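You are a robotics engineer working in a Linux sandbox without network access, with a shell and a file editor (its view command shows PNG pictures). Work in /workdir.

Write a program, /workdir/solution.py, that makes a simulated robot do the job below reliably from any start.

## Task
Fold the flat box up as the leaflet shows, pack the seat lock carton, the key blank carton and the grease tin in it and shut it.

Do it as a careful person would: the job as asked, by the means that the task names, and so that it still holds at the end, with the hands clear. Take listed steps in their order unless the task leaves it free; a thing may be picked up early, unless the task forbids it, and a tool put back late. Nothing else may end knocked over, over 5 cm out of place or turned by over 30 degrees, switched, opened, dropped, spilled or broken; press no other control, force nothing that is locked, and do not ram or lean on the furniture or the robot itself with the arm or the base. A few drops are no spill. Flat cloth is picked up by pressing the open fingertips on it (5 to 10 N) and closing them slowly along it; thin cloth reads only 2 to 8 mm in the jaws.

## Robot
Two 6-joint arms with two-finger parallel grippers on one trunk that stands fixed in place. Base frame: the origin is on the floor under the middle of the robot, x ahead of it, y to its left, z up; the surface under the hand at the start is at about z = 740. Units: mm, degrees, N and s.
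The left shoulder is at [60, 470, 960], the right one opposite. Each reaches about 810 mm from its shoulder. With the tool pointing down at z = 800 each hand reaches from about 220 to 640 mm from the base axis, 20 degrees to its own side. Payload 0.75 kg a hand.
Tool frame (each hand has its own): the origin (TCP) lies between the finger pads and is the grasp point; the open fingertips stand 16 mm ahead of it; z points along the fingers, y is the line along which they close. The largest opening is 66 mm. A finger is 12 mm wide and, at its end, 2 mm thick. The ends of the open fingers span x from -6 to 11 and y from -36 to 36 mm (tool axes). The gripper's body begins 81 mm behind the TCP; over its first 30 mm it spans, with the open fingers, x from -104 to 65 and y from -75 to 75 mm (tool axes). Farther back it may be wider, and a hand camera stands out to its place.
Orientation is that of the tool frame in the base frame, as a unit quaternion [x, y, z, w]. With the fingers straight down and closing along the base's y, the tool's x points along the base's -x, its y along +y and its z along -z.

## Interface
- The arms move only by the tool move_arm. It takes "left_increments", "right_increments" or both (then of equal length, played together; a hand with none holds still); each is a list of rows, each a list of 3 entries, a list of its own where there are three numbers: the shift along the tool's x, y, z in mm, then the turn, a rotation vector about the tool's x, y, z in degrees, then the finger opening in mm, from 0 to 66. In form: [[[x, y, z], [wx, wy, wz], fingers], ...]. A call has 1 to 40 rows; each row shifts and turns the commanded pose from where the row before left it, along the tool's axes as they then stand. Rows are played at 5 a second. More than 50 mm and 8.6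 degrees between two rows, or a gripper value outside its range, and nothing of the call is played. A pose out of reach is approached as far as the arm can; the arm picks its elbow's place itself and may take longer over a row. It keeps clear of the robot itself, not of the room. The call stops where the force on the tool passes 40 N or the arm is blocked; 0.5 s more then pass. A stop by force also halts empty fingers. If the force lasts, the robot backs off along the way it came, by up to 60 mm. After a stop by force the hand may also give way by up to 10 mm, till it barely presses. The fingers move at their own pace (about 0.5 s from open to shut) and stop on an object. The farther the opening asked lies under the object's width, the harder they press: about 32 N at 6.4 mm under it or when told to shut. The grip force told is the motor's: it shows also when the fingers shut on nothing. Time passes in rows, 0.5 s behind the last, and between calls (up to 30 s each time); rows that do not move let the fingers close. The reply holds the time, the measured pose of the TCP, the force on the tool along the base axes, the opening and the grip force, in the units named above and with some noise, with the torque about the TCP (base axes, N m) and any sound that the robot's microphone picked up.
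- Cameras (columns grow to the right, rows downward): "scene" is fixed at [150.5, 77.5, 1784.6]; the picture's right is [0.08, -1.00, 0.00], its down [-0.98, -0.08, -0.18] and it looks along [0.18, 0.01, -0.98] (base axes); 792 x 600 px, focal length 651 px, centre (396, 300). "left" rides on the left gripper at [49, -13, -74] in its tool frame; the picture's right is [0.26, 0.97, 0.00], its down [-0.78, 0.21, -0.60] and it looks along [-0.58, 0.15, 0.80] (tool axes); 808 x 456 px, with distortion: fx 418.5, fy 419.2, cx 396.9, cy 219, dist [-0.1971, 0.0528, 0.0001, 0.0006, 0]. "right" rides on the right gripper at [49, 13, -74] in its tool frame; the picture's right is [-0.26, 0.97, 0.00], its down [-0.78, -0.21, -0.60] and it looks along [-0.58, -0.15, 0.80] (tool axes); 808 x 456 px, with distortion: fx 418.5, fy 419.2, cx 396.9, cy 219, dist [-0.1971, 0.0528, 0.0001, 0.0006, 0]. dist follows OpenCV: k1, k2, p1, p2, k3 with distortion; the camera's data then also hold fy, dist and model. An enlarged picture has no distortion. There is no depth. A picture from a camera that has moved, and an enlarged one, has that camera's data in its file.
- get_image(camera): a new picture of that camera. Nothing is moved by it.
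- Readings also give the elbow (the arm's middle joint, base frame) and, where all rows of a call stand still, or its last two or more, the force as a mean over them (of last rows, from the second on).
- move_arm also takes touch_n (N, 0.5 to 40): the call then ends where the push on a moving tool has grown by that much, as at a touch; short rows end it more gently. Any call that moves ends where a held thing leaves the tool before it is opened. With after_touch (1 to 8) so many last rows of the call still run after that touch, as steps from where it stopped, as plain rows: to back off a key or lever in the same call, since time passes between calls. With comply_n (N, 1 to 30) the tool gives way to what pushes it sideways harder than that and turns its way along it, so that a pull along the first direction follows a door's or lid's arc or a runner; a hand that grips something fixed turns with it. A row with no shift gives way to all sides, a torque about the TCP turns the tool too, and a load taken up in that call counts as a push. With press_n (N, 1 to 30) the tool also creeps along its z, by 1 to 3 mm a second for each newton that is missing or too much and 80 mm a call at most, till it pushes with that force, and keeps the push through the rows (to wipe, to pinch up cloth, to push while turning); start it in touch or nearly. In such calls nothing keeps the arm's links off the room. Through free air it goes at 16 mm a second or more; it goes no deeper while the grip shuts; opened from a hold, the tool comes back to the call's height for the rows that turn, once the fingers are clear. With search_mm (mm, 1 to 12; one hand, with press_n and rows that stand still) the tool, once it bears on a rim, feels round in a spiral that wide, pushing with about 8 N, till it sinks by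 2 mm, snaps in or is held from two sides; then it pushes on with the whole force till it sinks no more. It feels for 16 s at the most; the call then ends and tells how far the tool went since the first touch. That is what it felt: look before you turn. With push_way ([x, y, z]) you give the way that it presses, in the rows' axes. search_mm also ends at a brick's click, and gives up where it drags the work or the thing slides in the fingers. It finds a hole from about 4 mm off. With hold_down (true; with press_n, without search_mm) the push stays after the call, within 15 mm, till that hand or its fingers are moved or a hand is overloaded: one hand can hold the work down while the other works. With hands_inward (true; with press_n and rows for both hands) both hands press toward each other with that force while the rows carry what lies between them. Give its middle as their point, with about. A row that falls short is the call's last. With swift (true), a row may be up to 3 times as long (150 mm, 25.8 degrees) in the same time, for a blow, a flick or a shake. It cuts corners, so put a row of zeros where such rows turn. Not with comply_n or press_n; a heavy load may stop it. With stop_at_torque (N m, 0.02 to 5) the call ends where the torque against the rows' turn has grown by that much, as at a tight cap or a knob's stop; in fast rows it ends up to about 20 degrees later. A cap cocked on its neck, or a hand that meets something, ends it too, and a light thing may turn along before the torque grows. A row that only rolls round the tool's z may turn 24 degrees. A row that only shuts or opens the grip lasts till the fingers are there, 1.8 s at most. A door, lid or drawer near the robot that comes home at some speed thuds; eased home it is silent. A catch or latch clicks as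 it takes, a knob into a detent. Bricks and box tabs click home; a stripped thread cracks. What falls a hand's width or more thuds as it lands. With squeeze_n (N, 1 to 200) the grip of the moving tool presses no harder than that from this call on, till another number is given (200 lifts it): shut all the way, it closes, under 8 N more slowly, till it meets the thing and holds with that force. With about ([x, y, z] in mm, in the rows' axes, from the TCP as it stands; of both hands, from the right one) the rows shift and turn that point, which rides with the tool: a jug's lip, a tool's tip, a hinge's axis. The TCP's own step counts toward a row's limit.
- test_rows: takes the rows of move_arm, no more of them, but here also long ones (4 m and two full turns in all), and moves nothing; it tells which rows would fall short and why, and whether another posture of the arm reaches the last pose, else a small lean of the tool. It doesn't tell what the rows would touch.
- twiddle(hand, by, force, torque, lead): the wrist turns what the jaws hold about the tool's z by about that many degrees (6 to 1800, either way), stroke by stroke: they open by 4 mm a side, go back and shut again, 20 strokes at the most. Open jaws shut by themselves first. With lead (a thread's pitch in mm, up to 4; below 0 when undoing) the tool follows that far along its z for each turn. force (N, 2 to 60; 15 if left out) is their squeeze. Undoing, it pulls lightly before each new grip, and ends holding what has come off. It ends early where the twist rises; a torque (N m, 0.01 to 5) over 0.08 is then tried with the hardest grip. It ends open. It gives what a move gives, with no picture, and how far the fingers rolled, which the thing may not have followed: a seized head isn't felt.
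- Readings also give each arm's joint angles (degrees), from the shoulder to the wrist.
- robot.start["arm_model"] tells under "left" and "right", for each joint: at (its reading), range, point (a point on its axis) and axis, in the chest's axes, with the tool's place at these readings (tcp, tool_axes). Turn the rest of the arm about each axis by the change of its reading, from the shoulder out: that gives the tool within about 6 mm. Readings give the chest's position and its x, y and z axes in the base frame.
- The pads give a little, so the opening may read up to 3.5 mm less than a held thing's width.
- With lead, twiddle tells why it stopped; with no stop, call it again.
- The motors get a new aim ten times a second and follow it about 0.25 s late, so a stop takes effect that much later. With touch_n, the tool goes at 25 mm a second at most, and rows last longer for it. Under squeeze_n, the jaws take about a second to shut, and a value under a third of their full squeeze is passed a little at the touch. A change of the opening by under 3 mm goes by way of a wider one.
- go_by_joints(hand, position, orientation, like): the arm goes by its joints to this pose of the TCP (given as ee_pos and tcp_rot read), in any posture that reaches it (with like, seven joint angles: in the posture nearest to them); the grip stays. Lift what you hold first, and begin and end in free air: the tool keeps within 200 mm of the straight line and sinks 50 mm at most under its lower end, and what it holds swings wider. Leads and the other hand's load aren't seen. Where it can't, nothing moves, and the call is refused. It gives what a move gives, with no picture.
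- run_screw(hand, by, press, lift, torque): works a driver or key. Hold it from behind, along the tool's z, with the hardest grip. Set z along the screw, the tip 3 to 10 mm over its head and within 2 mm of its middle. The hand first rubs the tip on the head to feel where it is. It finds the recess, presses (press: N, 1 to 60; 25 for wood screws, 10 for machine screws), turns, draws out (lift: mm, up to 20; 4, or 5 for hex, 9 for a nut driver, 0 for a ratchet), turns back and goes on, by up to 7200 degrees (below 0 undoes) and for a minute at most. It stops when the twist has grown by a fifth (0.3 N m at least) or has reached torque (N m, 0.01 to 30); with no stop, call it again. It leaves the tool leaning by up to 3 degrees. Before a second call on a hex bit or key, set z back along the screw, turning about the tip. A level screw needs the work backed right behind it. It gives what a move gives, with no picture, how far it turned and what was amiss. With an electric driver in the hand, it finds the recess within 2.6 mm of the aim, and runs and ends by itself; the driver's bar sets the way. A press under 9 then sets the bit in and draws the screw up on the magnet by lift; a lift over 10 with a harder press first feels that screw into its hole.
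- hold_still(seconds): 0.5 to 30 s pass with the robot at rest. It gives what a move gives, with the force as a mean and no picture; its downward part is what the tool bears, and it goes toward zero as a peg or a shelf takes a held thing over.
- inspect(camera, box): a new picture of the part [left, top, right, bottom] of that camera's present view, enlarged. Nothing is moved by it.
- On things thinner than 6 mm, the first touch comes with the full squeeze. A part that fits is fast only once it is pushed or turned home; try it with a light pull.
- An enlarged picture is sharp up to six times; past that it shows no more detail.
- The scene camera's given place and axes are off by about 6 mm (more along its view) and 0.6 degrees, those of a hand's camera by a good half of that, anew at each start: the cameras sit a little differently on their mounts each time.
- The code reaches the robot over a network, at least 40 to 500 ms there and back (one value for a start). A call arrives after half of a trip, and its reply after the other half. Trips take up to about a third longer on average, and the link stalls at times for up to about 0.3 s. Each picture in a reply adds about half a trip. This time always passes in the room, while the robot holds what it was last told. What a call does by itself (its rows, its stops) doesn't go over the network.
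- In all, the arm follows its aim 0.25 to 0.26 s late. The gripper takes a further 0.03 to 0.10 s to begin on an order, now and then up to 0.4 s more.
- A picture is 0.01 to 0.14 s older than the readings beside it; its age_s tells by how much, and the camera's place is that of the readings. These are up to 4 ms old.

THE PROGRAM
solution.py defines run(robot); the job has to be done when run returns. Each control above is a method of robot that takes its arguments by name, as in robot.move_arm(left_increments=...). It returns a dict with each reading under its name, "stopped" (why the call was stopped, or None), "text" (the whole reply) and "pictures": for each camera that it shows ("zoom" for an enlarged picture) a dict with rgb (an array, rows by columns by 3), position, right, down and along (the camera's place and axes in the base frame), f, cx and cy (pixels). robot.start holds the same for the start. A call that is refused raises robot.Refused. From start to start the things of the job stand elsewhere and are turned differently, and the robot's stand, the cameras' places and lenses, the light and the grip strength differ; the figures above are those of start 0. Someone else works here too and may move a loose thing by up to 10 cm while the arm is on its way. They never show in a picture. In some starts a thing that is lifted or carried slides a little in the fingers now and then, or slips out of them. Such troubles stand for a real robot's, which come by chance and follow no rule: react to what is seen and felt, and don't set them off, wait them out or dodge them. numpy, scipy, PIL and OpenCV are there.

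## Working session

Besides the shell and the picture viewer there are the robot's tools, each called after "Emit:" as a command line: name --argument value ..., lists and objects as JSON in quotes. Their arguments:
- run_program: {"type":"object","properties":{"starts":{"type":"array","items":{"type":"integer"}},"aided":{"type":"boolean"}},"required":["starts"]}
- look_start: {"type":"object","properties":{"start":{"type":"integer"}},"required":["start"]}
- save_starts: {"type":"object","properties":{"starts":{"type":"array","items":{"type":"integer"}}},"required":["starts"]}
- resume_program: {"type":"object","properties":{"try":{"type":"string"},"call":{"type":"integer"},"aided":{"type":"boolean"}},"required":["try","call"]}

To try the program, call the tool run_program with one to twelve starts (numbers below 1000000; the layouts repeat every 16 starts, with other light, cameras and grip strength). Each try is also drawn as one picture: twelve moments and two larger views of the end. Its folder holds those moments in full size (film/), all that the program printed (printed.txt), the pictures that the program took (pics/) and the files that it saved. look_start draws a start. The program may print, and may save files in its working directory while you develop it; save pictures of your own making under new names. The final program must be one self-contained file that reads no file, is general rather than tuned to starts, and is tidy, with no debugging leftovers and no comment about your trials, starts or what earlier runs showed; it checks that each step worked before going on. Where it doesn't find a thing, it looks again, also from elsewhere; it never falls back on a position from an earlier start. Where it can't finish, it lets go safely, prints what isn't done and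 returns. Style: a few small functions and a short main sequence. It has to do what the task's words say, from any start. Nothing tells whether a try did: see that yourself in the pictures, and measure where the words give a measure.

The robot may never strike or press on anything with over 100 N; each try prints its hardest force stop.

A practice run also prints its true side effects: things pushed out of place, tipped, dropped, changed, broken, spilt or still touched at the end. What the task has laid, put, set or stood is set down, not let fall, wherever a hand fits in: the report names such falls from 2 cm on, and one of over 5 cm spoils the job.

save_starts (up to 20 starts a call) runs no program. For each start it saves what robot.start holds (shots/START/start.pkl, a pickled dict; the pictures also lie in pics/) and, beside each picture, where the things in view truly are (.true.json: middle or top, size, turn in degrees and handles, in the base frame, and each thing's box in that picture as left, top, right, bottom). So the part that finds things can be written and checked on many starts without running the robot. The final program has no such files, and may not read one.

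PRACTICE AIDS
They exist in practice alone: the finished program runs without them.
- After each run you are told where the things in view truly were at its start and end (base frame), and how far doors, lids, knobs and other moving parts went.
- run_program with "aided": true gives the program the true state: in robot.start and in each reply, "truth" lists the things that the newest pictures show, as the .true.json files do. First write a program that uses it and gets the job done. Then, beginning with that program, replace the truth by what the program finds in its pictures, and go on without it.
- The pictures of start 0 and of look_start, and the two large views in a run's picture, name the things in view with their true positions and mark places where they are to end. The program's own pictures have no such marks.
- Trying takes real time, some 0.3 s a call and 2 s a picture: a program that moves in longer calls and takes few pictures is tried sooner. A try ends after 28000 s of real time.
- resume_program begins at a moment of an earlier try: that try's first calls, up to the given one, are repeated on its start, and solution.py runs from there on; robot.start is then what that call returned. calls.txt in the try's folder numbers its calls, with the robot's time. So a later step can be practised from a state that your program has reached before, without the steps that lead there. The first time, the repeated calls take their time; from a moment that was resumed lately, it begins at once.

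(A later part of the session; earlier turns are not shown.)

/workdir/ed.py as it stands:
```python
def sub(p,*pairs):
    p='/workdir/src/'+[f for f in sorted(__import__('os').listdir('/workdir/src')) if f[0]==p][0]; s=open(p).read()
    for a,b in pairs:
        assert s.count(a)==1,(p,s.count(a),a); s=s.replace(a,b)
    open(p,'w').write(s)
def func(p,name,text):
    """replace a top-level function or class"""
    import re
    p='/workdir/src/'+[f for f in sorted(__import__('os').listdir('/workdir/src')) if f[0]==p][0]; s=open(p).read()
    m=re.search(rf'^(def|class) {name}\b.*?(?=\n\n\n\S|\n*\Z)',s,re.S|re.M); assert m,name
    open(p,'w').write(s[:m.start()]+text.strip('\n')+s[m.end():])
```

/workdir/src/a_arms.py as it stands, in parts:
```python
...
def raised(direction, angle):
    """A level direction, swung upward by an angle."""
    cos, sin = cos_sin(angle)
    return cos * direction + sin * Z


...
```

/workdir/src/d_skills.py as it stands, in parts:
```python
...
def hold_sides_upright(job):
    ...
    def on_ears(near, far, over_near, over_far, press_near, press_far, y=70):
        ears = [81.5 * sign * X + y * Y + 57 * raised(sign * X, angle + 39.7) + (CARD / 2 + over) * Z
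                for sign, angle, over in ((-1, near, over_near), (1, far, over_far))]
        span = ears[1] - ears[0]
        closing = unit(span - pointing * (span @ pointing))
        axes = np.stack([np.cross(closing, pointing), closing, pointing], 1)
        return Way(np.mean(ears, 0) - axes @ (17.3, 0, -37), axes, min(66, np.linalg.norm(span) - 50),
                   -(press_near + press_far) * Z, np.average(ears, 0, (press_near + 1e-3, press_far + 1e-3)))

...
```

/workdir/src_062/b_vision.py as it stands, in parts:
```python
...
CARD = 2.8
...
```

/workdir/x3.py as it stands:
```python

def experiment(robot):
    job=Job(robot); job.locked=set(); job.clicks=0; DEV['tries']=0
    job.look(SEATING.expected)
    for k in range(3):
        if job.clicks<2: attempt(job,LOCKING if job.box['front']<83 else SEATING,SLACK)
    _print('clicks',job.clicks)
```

Emit:
resume_program --try "062_start8" --call 476 --aided true

```text
start 8: the program ran to its end; ended at 784 s after 79 calls; force stops 0; side effects: none; picture: runs/070_start8/film.png
truly, at the start (base frame, mm): flat box middle [412.0, -2.0, 741.0], turned 19.0 degrees; seat lock carton middle [446.0, -297.0, 751.0], turned -120.0 degrees; flat box inside top [411.0, 0.0, 743.0], turned 19.0 degrees; key blank carton middle [338.0, -325.0, 749.0], turned 176.0 degrees; grease tin middle [439.0, 394.0, 750.0], turned -37.0 degrees; flat box left back ear middle [282.0, 51.0, 741.0], turned to 0.0 degrees (shut 90.0, open 0.0); flat box left lid wing middle [262.0, 140.0, 741.0], turned to 0.0 degrees (shut 90.0, open 0.0); flat box left front ear middle [344.0, -126.0, 741.0], turned to -0.0 degrees (shut 90.0, open 0.0); flat box back wall middle [381.0, 86.0, 741.0], turned to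 -0.0 degrees (shut 90.0, open 0.0); flat box lid middle [352.0, 169.0, 741.0], turned to 0.0 degrees (shut 90.0, open 0.0); flat box left side middle [312.0, -36.0, 741.0], turned to -0.0 degrees (shut 90.0, open 0.0); flat box lid flap middle [324.0, 247.0, 741.0], turned to 0.0 degrees (shut 90.0, open 0.0); flat box inner wall middle [460.0, -139.0, 741.0], turned to 0.0 degrees (shut 90.0, open 0.0); flat box wall top middle [451.0, -114.0, 741.0], turned to -0.0 degrees (shut 90.0, open 0.0); flat box front wall middle [442.0, -89.0, 741.0], turned to -0.0 degrees (shut 90.0, open 0.0); flat box right lid wing middle [440.0, 203.0, 741.0], turned to 0.0 degrees (shut 90.0, open 0.0)
truly, at the end (base frame, mm): flat box middle [393.0, 6.0, 741.0], turned -2.0 degrees; seat lock carton middle [540.0, -273.0, 751.0], turned 179.0 degrees; flat box inside top [393.0, 8.0, 743.0], turned -2.0 degrees; key blank carton middle [454.0, -365.0, 749.0], turned 179.0 degrees; grease tin middle [439.0, 394.0, 750.0], turned -37.0 degrees; flat box lid flap middle [401.0, 269.0, 742.0], turned to 0.2 degrees (shut 90.0, open 0.0); flat box left lid wing middle [304.0, 192.0, 742.0], turned to 0.2 degrees (shut 90.0, open 0.0); flat box lid middle [398.0, 186.0, 742.0], turned to -0.1 degrees (shut 90.0, open 0.0); flat box right lid wing middle [475.0, 187.0, 759.0], turned to 90.7 degrees (shut 90.0, open 0.0); flat box wall top middle [390.0, -98.0, 776.0], turned to 47.2 degrees (shut 90.0, open 0.0); flat box inner wall middle [391.0, -79.0, 793.0], turned to 56.0 degrees (shut 90.0, open 0.0); flat box left back ear middle [332.0, 72.0, 772.0], turned to 91.9 degrees (shut 90.0, open 0.0); flat box left front ear middle [330.0, -66.0, 772.0], turned to 73.5 degrees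 (shut 90.0, open 0.0); flat box back wall middle [396.0, 99.0, 742.0], turned to 0.0 degrees (shut 90.0, open 0.0); flat box front wall middle [391.0, -81.0, 757.0], turned to 41.9 degrees (shut 90.0, open 0.0); flat box right back ear middle [458.0, 71.0, 772.0], turned to 86.3 degrees (shut 90.0, open 0.0)
truly, parts that move: flat box left back ear turns from 90 (shut) to 0 (open) degrees: 0 at the start, 0 to 102 on the way, 91.9 at the end; flat box left lid wing turns from 90 (shut) to 0 (open) degrees: 0 at the start, 0 to 0.2 on the way, 0.2 at the end; flat box left front ear turns from 90 (shut) to 0 (open) degrees: -0 at the start, -0 to 88.5 on the way, 73.5 at the end; flat box back wall turns from 90 (shut) to 0 (open) degrees: -0 at the start, -0 to 0.2 on the way, 0 at the end; flat box lid turns from 90 (shut) to 0 (open) degrees: 0 at the start, -0.1 to 0 on the way, -0.1 at the end; flat box left side turns from 90 (shut) to 0 (open) degrees: -0 at the start, -0 to 92.1 on the way, 72.8 at the end; flat box lid flap turns from 90 (shut) to 0 (open) degrees: 0 at the start, 0 to 0.2 on the way, 0.2 at the end; flat box inner wall turns from 90 (shut) to 0 (open) degrees: 0 at the start, 0 to 56.5 on the way, 56 at the end
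506 Folding the front: a side has not come upright
527 Folding the front: a side has not come upright
548 Folding the front: a side has not come upright
clicks 0
BRIEF 555 cpu7 784.0 drag SETBACK@506 SETBACK@527 SETBACK@548 | (393,6,-1.8) err(-5.0,-0.1,0.5) front42 top47 inner56 FFE74/94 FBE86 FW91 NFE74/94 NBE92
```

```bash
cd /workdir; cat runs/070_start8/log.txt | sed -E 's/ [FN]BE[0-9/]*//g; s/ FW[0-9/]*//; s/l e[^w]*w[0-9/]* r/r/; s/\(the readings.*//; s/ l e[^w]*w[0-9/]* \|/ |/' | cut -c1-150 | tail -n +6 | head -48
```

```text
      496  | (396,9,-1.2) front46 top48 inner56 FS75 FFE77 NS78 NFE75
      498  | (398,8,-1.0) front45 top48 inner56 FS75 FFE77 NS92 NFE88
      500  | (399,8,-1.1) front45 top48 inner56 FS75 FFE77 NS92 NFE88
      502  | (401,8,-1.1) front44 top48 inner56 FS85 FFE82 NS92 NFE88
      504  | (405,6,-1.3) front44 top48 inner56 FS75 FFE75 NS92 NFE88
  look 506 hold (405,6,-1.3) err(-5.0,0.4,0.2) front44 top48 inner56/60 FS75 FFE75/93 NS92/102 NFE88/94
PRINT 506 Folding the front: a side has not come upright
      508  | (405,6,-1.3) front44 top48 inner56 FS75 FFE75 NS92 NFE88
  look 513  (405,6,-1.4) err(-5.1,0.3,0.3) front44 top47/50 inner56 FFE75/93 NFE75/94
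  bring 513
      517  | (405,6,-1.4) front44 top47 inner56 FS75 FFE75 NS76 NFE73
      519  | (406,6,-1.3) front44 top47 inner56 FS75 FFE75 NS92 NFE88
      521  | (406,6,-1.3) front44 top47 inner56 FS75 FFE74 NS92 NFE88
      523  | (406,6,-1.3) front43 top47 inner56 FS92 FFE88 NS92 NFE88
      525  | (400,6,-1.5) front43 top47 inner56 FS92 FFE88 NS74 NFE74
  look 527 hold (400,6,-1.5) err(-5.3,-0.0,0.2) front43 top47 inner56 FS92 FFE88/95 NS74 NFE74/95
PRINT 527 Folding the front: a side has not come upright
      529  | (400,6,-1.6) front43 top47 inner56 FS92 FFE88 NS74 NFE74
  look 534  (400,6,-1.4) err(-5.4,-0.0,0.1) front43 top47 inner56 NFE74/95
  bring 534
      538  | (400,6,-1.4) front43 top47 inner56 FS74 FFE75 NS76 NFE72
      540  | (400,6,-1.4) front43 top47 inner56 FS74 FFE75 NS92 NFE88
      542  | (400,6,-1.5) front43 top47 inner56 FS74 FFE74 NS92 NFE88
      544  | (400,6,-1.4) front42 top47 inner56 FS92 FFE88 NS90 NFE87
      546  | (394,6,-1.7) front42 top47 inner56 FS92 FFE88 NS73 NFE74
  look 548 hold (394,6,-1.7) err(-5.0,-0.1,0.3) front42 top47/53 inner56/53 FS92 FFE88/95 NS73 NFE74/95
PRINT 548 Folding the front: a side has not come upright
      550  | (394,6,-1.7) front42 top47 inner56 FS92 FFE88 NS73 NFE74
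  look 555  (393,6,-1.8) err(-5.0,-0.1,0.5) front42 top47 inner56 FFE74/94 NFE74/94
```

```bash
cd /workdir; PYTHONPATH=. python3 - <<'E'
from ed import *
sub('d',('''        ears = [81.5 * sign * X + y * Y + 57 * raised(sign * X, angle + 39.7) + (CARD / 2 + over) * Z
                for sign, angle, over in ((-1, near, over_near), (1, far, over_far))]
''','''        near, far = min(near, 165 - job.box["near side"]), min(far, 165 - job.box["far side"])  # or a finger runs off
        ears = [81.5 * sign * X + y * Y + 57 * raised(sign * X, angle + 39.7) + (CARD / 2 + over) * Z
                for sign, angle, over in ((-1, near, over_near), (1, far, over_far))]
'''))
E
for d in runs/06[12]_*; do awk '/== .* raise_front/{f=1} /== .* turn_ear far back/{if(f) exit} f' $d/log.txt | grep "hold" | head -2 | grep -oE "(FS|NS|FBE|NBE)[0-9/]*" | paste -sd' '; done; ./build dev resume=062_start8:476 peek exp=x3.py
```

```text
FS66 FBE88 NS72 NBE89 FS90 FBE92/103 NS90/95 NBE95/91
FS65 FBE87 NS71 NBE88 FS90 FBE92 NS90 NBE94/89
FS65 FBE88 NS71 NBE88/92 FS91 FBE88 NS87 NBE93
FS66 FBE91/96 NS72 NBE88/94 FS92 FBE93/97 NS89 NBE96
FS64 FBE86 NS71 NBE86/90 FS89 FBE88 NS84 NBE90
FS64 FBE87 NS72 NBE89 FS91 FBE93/105 NS90 NBE94/88
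FS64 FBE86 NS71 NBE89/92 FS92 FBE87/91 NS92 NBE93
resume 062_start8 (476, 'bring') 710.5
```

Emit:
resume_program --try "062_start8" --call 476 --aided true

```text
start 8: the program ran to its end; ended at 856 s after 138 calls; force stops 0; side effects: none; picture: runs/071_start8/film.png
truly, at the start (base frame, mm): flat box middle [412.0, -2.0, 741.0], turned 19.0 degrees; seat lock carton middle [446.0, -297.0, 751.0], turned -120.0 degrees; flat box inside top [411.0, 0.0, 743.0], turned 19.0 degrees; key blank carton middle [338.0, -325.0, 749.0], turned 176.0 degrees; grease tin middle [439.0, 394.0, 750.0], turned -37.0 degrees; flat box left back ear middle [282.0, 51.0, 741.0], turned to 0.0 degrees (shut 90.0, open 0.0); flat box left lid wing middle [262.0, 140.0, 741.0], turned to 0.0 degrees (shut 90.0, open 0.0); flat box left front ear middle [344.0, -126.0, 741.0], turned to -0.0 degrees (shut 90.0, open 0.0); flat box back wall middle [381.0, 86.0, 741.0], turned to -0.0 degrees (shut 90.0, open 0.0); flat box lid middle [352.0, 169.0, 741.0], turned to 0.0 degrees (shut 90.0, open 0.0); flat box left side middle [312.0, -36.0, 741.0], turned to -0.0 degrees (shut 90.0, open 0.0); flat box lid flap middle [324.0, 247.0, 741.0], turned to 0.0 degrees (shut 90.0, open 0.0); flat box inner wall middle [460.0, -139.0, 741.0], turned to 0.0 degrees (shut 90.0, open 0.0); flat box wall top middle [451.0, -114.0, 741.0], turned to -0.0 degrees (shut 90.0, open 0.0); flat box front wall middle [442.0, -89.0, 741.0], turned to -0.0 degrees (shut 90.0, open 0.0); flat box right lid wing middle [440.0, 203.0, 741.0], turned to 0.0 degrees (shut 90.0, open 0.0)
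truly, at the end (base frame, mm): flat box middle [394.0, 14.0, 742.0], turned 0.0 degrees; seat lock carton middle [540.0, -273.0, 751.0], turned 179.0 degrees; flat box inside top [394.0, 16.0, 743.0], turned 0.0 degrees; key blank carton middle [454.0, -365.0, 749.0], turned 179.0 degrees; grease tin middle [439.0, 394.0, 750.0], turned -37.0 degrees; flat box lid flap middle [396.0, 277.0, 742.0], turned to 0.2 degrees (shut 90.0, open 0.0); flat box left lid wing middle [301.0, 198.0, 742.0], turned to 0.7 degrees (shut 90.0, open 0.0); flat box lid middle [395.0, 194.0, 742.0], turned to -0.1 degrees (shut 90.0, open 0.0); flat box right lid wing middle [472.0, 197.0, 759.0], turned to 90.6 degrees (shut 90.0, open 0.0); flat box left back ear middle [339.0, 80.0, 765.0], turned to 91.5 degrees (shut 90.0, open 0.0); flat box back wall middle [395.0, 107.0, 742.0], turned to 0.1 degrees (shut 90.0, open 0.0); flat box wall top middle [394.0, -52.0, 789.0], turned to 81.6 degrees (shut 90.0, open 0.0); flat box left front ear middle [341.0, -51.0, 766.0], turned to 89.6 degrees (shut 90.0, open 0.0); flat box front wall middle [394.0, -55.0, 765.0], turned to 89.4 degrees (shut 90.0, open 0.0); flat box right back ear middle [450.0, 81.0, 765.0], turned to 85.8 degrees (shut 90.0, open 0.0); flat box inner wall middle [394.0, -48.0, 766.0], turned to 97.4 degrees (shut 90.0, open 0.0)
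truly, parts that move: flat box left back ear turns from 90 (shut) to 0 (open) degrees: 0 at the start, 0 to 101 on the way, 91.5 at the end; flat box left lid wing turns from 90 (shut) to 0 (open) degrees: 0 at the start, 0 to 0.7 on the way, 0.7 at the end; flat box left front ear turns from 90 (shut) to 0 (open) degrees: -0 at the start, -0 to 90 on the way, 89.6 at the end; flat box back wall turns from 90 (shut) to 0 (open) degrees: -0 at the start, -0.5 to 1.4 on the way, 0.1 at the end; flat box lid turns from 90 (shut) to 0 (open) degrees: 0 at the start, -0.2 to 0.3 on the way, -0.1 at the end; flat box left side turns from 90 (shut) to 0 (open) degrees: -0 at the start, -0 to 92 on the way, 88.9 at the end; flat box lid flap turns from 90 (shut) to 0 (open) degrees: 0 at the start, 0 to 0.2 on the way, 0.2 at the end; flat box inner wall turns from 90 (shut) to 0 (open) degrees: 0 at the start, 0 to 109.3 on the way, 97.4 at the end
clicks 2
BRIEF 614 cpu9 855.3 drag drag | (394,14,-0.3) err(-5.2,0.2,0.2) front89 top82/93 inner97/92 FBE86/91 FW91 NFE90/105 NBE92
```

```bash
cd /workdir; cat runs/071_start8/log.txt | sed -E 's/ [FN]BE[0-9/]*//g; s/ FW[0-9/]*//; s/l e[^w]*w[0-9/]* r/r/; s/\(the readings.*//; s/ l e[^w]*w[0-9/]* \|/ |/' | cut -c1-150 | tail -n +6 | head -40
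```

```text
      496  | (395,9,-0.8) front46 top48 inner56 FS75 FFE77 NS77 NFE75
      498  | (397,9,-0.8) front45 top48 inner56 FS75 FFE77 NS92 NFE88
      500  | (397,9,-0.8) front45 top48 inner56 FS75 FFE76 NS92 NFE88
      502  | (400,8,-0.7) front45 top48 inner56 FS86 FFE82 NS92 NFE88
      504  | (400,8,-0.7) front45 top48 inner56 FS86 FFE83 NS92 NFE88
  look 506 hold (400,8,-0.7) err(-5.0,0.2,0.2) front45 top48/53 inner56/53 FS86 FFE83/93 NS92/97 NFE88/96
      510  r e[ 0.6 -2.4 -3.8] F[ -7. -10.   3.] w45/0 | (400,8,-0.7) front80 top53 inner62 FS86 FFE88 NS92 NFE90
      512  r e[ 1.7 -3.5 -2.6] F[ -9. -11.   3.] w36/0 | (400,8,-0.5) front86 top60 inner76 FS87 FFE89 NS92 NFE90
      514  r e[ -3.1  -4.2 -12.4] F[-1. -1.  3.] w24/1 | (400,8,-0.5) front89 top72 inner94 FS88 FFE90 NS92 NFE90
      516  r e[-3.7 -3.3 -0.9] F[-11. -14.  24.] w22/0 | (400,8,-0.5) front89 top72 inner94 FS88 FFE90 NS92 NFE90
      518  r e[-2.7 -0.3 -0.6] F[ 7. 12.  0.] w18/5 | (401,9,-0.2) front90 top73 inner98 FS88 FFE90 NS92 NFE90
  NOTE 519 stopped in row 2 (right hand): the held thing left the tool; the commanded pose is now the measured one
      521  r e[-0.7 -1.2 -0.5] F[ 2.  4. -2.] w10/3 | (401,10,0.0) front90 top71 inner109 FS88 FFE90 NS92 NFE90
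      522  r e[-0.7 -1.2 -0.5] F[ 2.  4. -2.] w10/3 | (401,9,-0.2) front90 top71 inner109 FS88 FFE90 NS92 NFE90
      524  r e[-2.   0.1  0. ] F[ 7. 10. -1.] w9/22 | (401,9,-0.2) front90 top71 inner109 FS88 FFE90 NS92 NFE90
      526  r e[-1.6  0.4 -0.6] F[10. 14. -1.] w12/0 | (401,9,-0.2) front90 top70 inner109 FS88 FFE90 NS92 NFE90
      528  r e[-1.3 -1.9 -0.9] F[-10. -12.  12.] w14/0 | (401,9,-0.2) front90 top70 inner109 FS88 FFE90 NS92 NFE90
      532  | (401,11,-0.0) front48 top52 inner62 FS84 FFE82 NS92 NFE90
  look 539  (401,11,0.0) err(-5.8,-0.1,0.2) front47 top48 inner58/72 FFE80/86 NFE79/84
  bring 539
      543  | (401,11,-0.0) front47 top48 inner58 FS76 FFE79 NS78 NFE77
      545  | (403,10,0.0) front46 top48 inner58 FS76 FFE78 NS92 NFE88
      547  | (404,10,-0.0) front46 top48 inner58 FS76 FFE78 NS92 NFE88
      549  | (406,9,-0.3) front45 top48 inner58 FS87 FFE84 NS92 NFE88
      551  | (406,9,-0.2) front45 top48 inner58 FS87 FFE84 NS92 NFE88
  look 553 hold (406,9,-0.2) err(-5.3,0.3,0.3) front45 top48/44 inner58/65 FS87 FFE84/93 NS92/100 NFE88/97
      557  r e[ 1.  -3.1 -4.5] F[ -8. -11.   3.] w45/1 | (406,9,-0.2) front78 top55 inner63 FS87 FFE88 NS92 NFE90
      559  r e[ 2.4 -3.7 -3.6] F[ -8. -11.   2.] w36/0 | (406,9,-0.2) front86 top61 inner76 FS87 FFE89 NS92 NFE90
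      561  r e[ -4.8  -4.2 -14.4] F[-3. -4.  4.] w24/1 | (406,9,-0.2) front89 top71 inner95 FS88 FFE89 NS92 NFE90
      563  r e[-5.  -3.  -1.1] F[-2. -0. 25.] w21/0 | (406,9,-0.2) front89 top71 inner95 FS88 FFE90 NS92 NFE90
      565  r e[-4.6  0.2 -0.5] F[ 6. 12.  2.] w19/8 | (407,10,0.2) front90 top71 inner97 FS88 FFE90 NS92 NFE90
  NOTE 566 stopped in row 2 (right hand): the held thing left the tool; the commanded pose is now the measured one
      568  r e[-0.8 -0.2 -0.6] F[-10. -13.   4.] w10/2 | (409,12,1.3) front90 top76 inner104 FS89 FFE90 NS92 NFE90
      569  r e[-0.8 -0.2 -0.6] F[-10. -13.   4.] w10/2 | (409,12,1.3) front90 top76 inner104 FS89 FFE90 NS92 NFE90
      571  r e[-0.8  1.7 -0.2] F[ 8. 11. -2.] w9/19 | (409,12,1.3) front90 top76 inner104 FS89 FFE90 NS92 NFE90
      573  r e[-1.5  0.8 -0.6] F[11. 14. -1.] w11/1 | (408,11,1.0) front90 top77 inner103 FS89 FFE90 NS92 NFE90
      575  r e[-1.  -1.7 -0.6] F[-10. -11.  11.] w15/0 | (408,11,1.0) front90 top78 inner102 FS89 FFE90 NS92 NFE90
      579  | (409,14,1.9) front90 top78 inner101 FS89 FFE90 NS92 NFE90
  look 586  (409,14,1.9) err(-5.2,-0.0,0.4) front90 top78/93 inner101/92 NS92/96 NFE90/102
  bring 586
```

```bash
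cd /workdir && ls && wc -l src/*
```

```text
bot.py
build
cal.py
cal0.py
col.py
d1.py
dry.py
dry2.py
dry3.py
dry4.py
dv.py
e1.py
e10.py
e11.py
e12.py
e13.py
e14.py
e15.py
e16.py
e17.py
e18.py
e19.py
e2.py
e20.py
e21.py
e22.py
e23.py
e24.py
e25.py
e26.py
e3.py
e4.py
e5.py
e6.py
e7.py
e8.py
e9.py
ed.py
fits0.pkl
geo.py
kin.py
lay.pkl
lay.py
lib0.py
mk
model.py
mont.py
p1.py
p2.py
pics
plot.py
rect0.py
runs
shape.py
shots
sk.py
sk2.py
solution.py
src
src_058
src_059
src_061
src_062
start0
t1.py
t10.py
t11.py
t12.py
t13.py
t14.py
t15.py
t16.py
t17.py
t18.py
t19.py
t2.py
t20.py
t3.py
t4.py
t5.py
t6.py
t7.py
t8.py
t9.py
tv1.py
v1.py
v2.py
v3.py
v4.py
v5.py
v6.py
vis.py
x1.py
x2.py
x3.py
  267 src/a_arms.py
  392 src/b_vision.py
  437 src/c_job.py
  356 src/d_skills.py
  115 src/e_main.py
  130 src/z_dev.py
 1697 total
```

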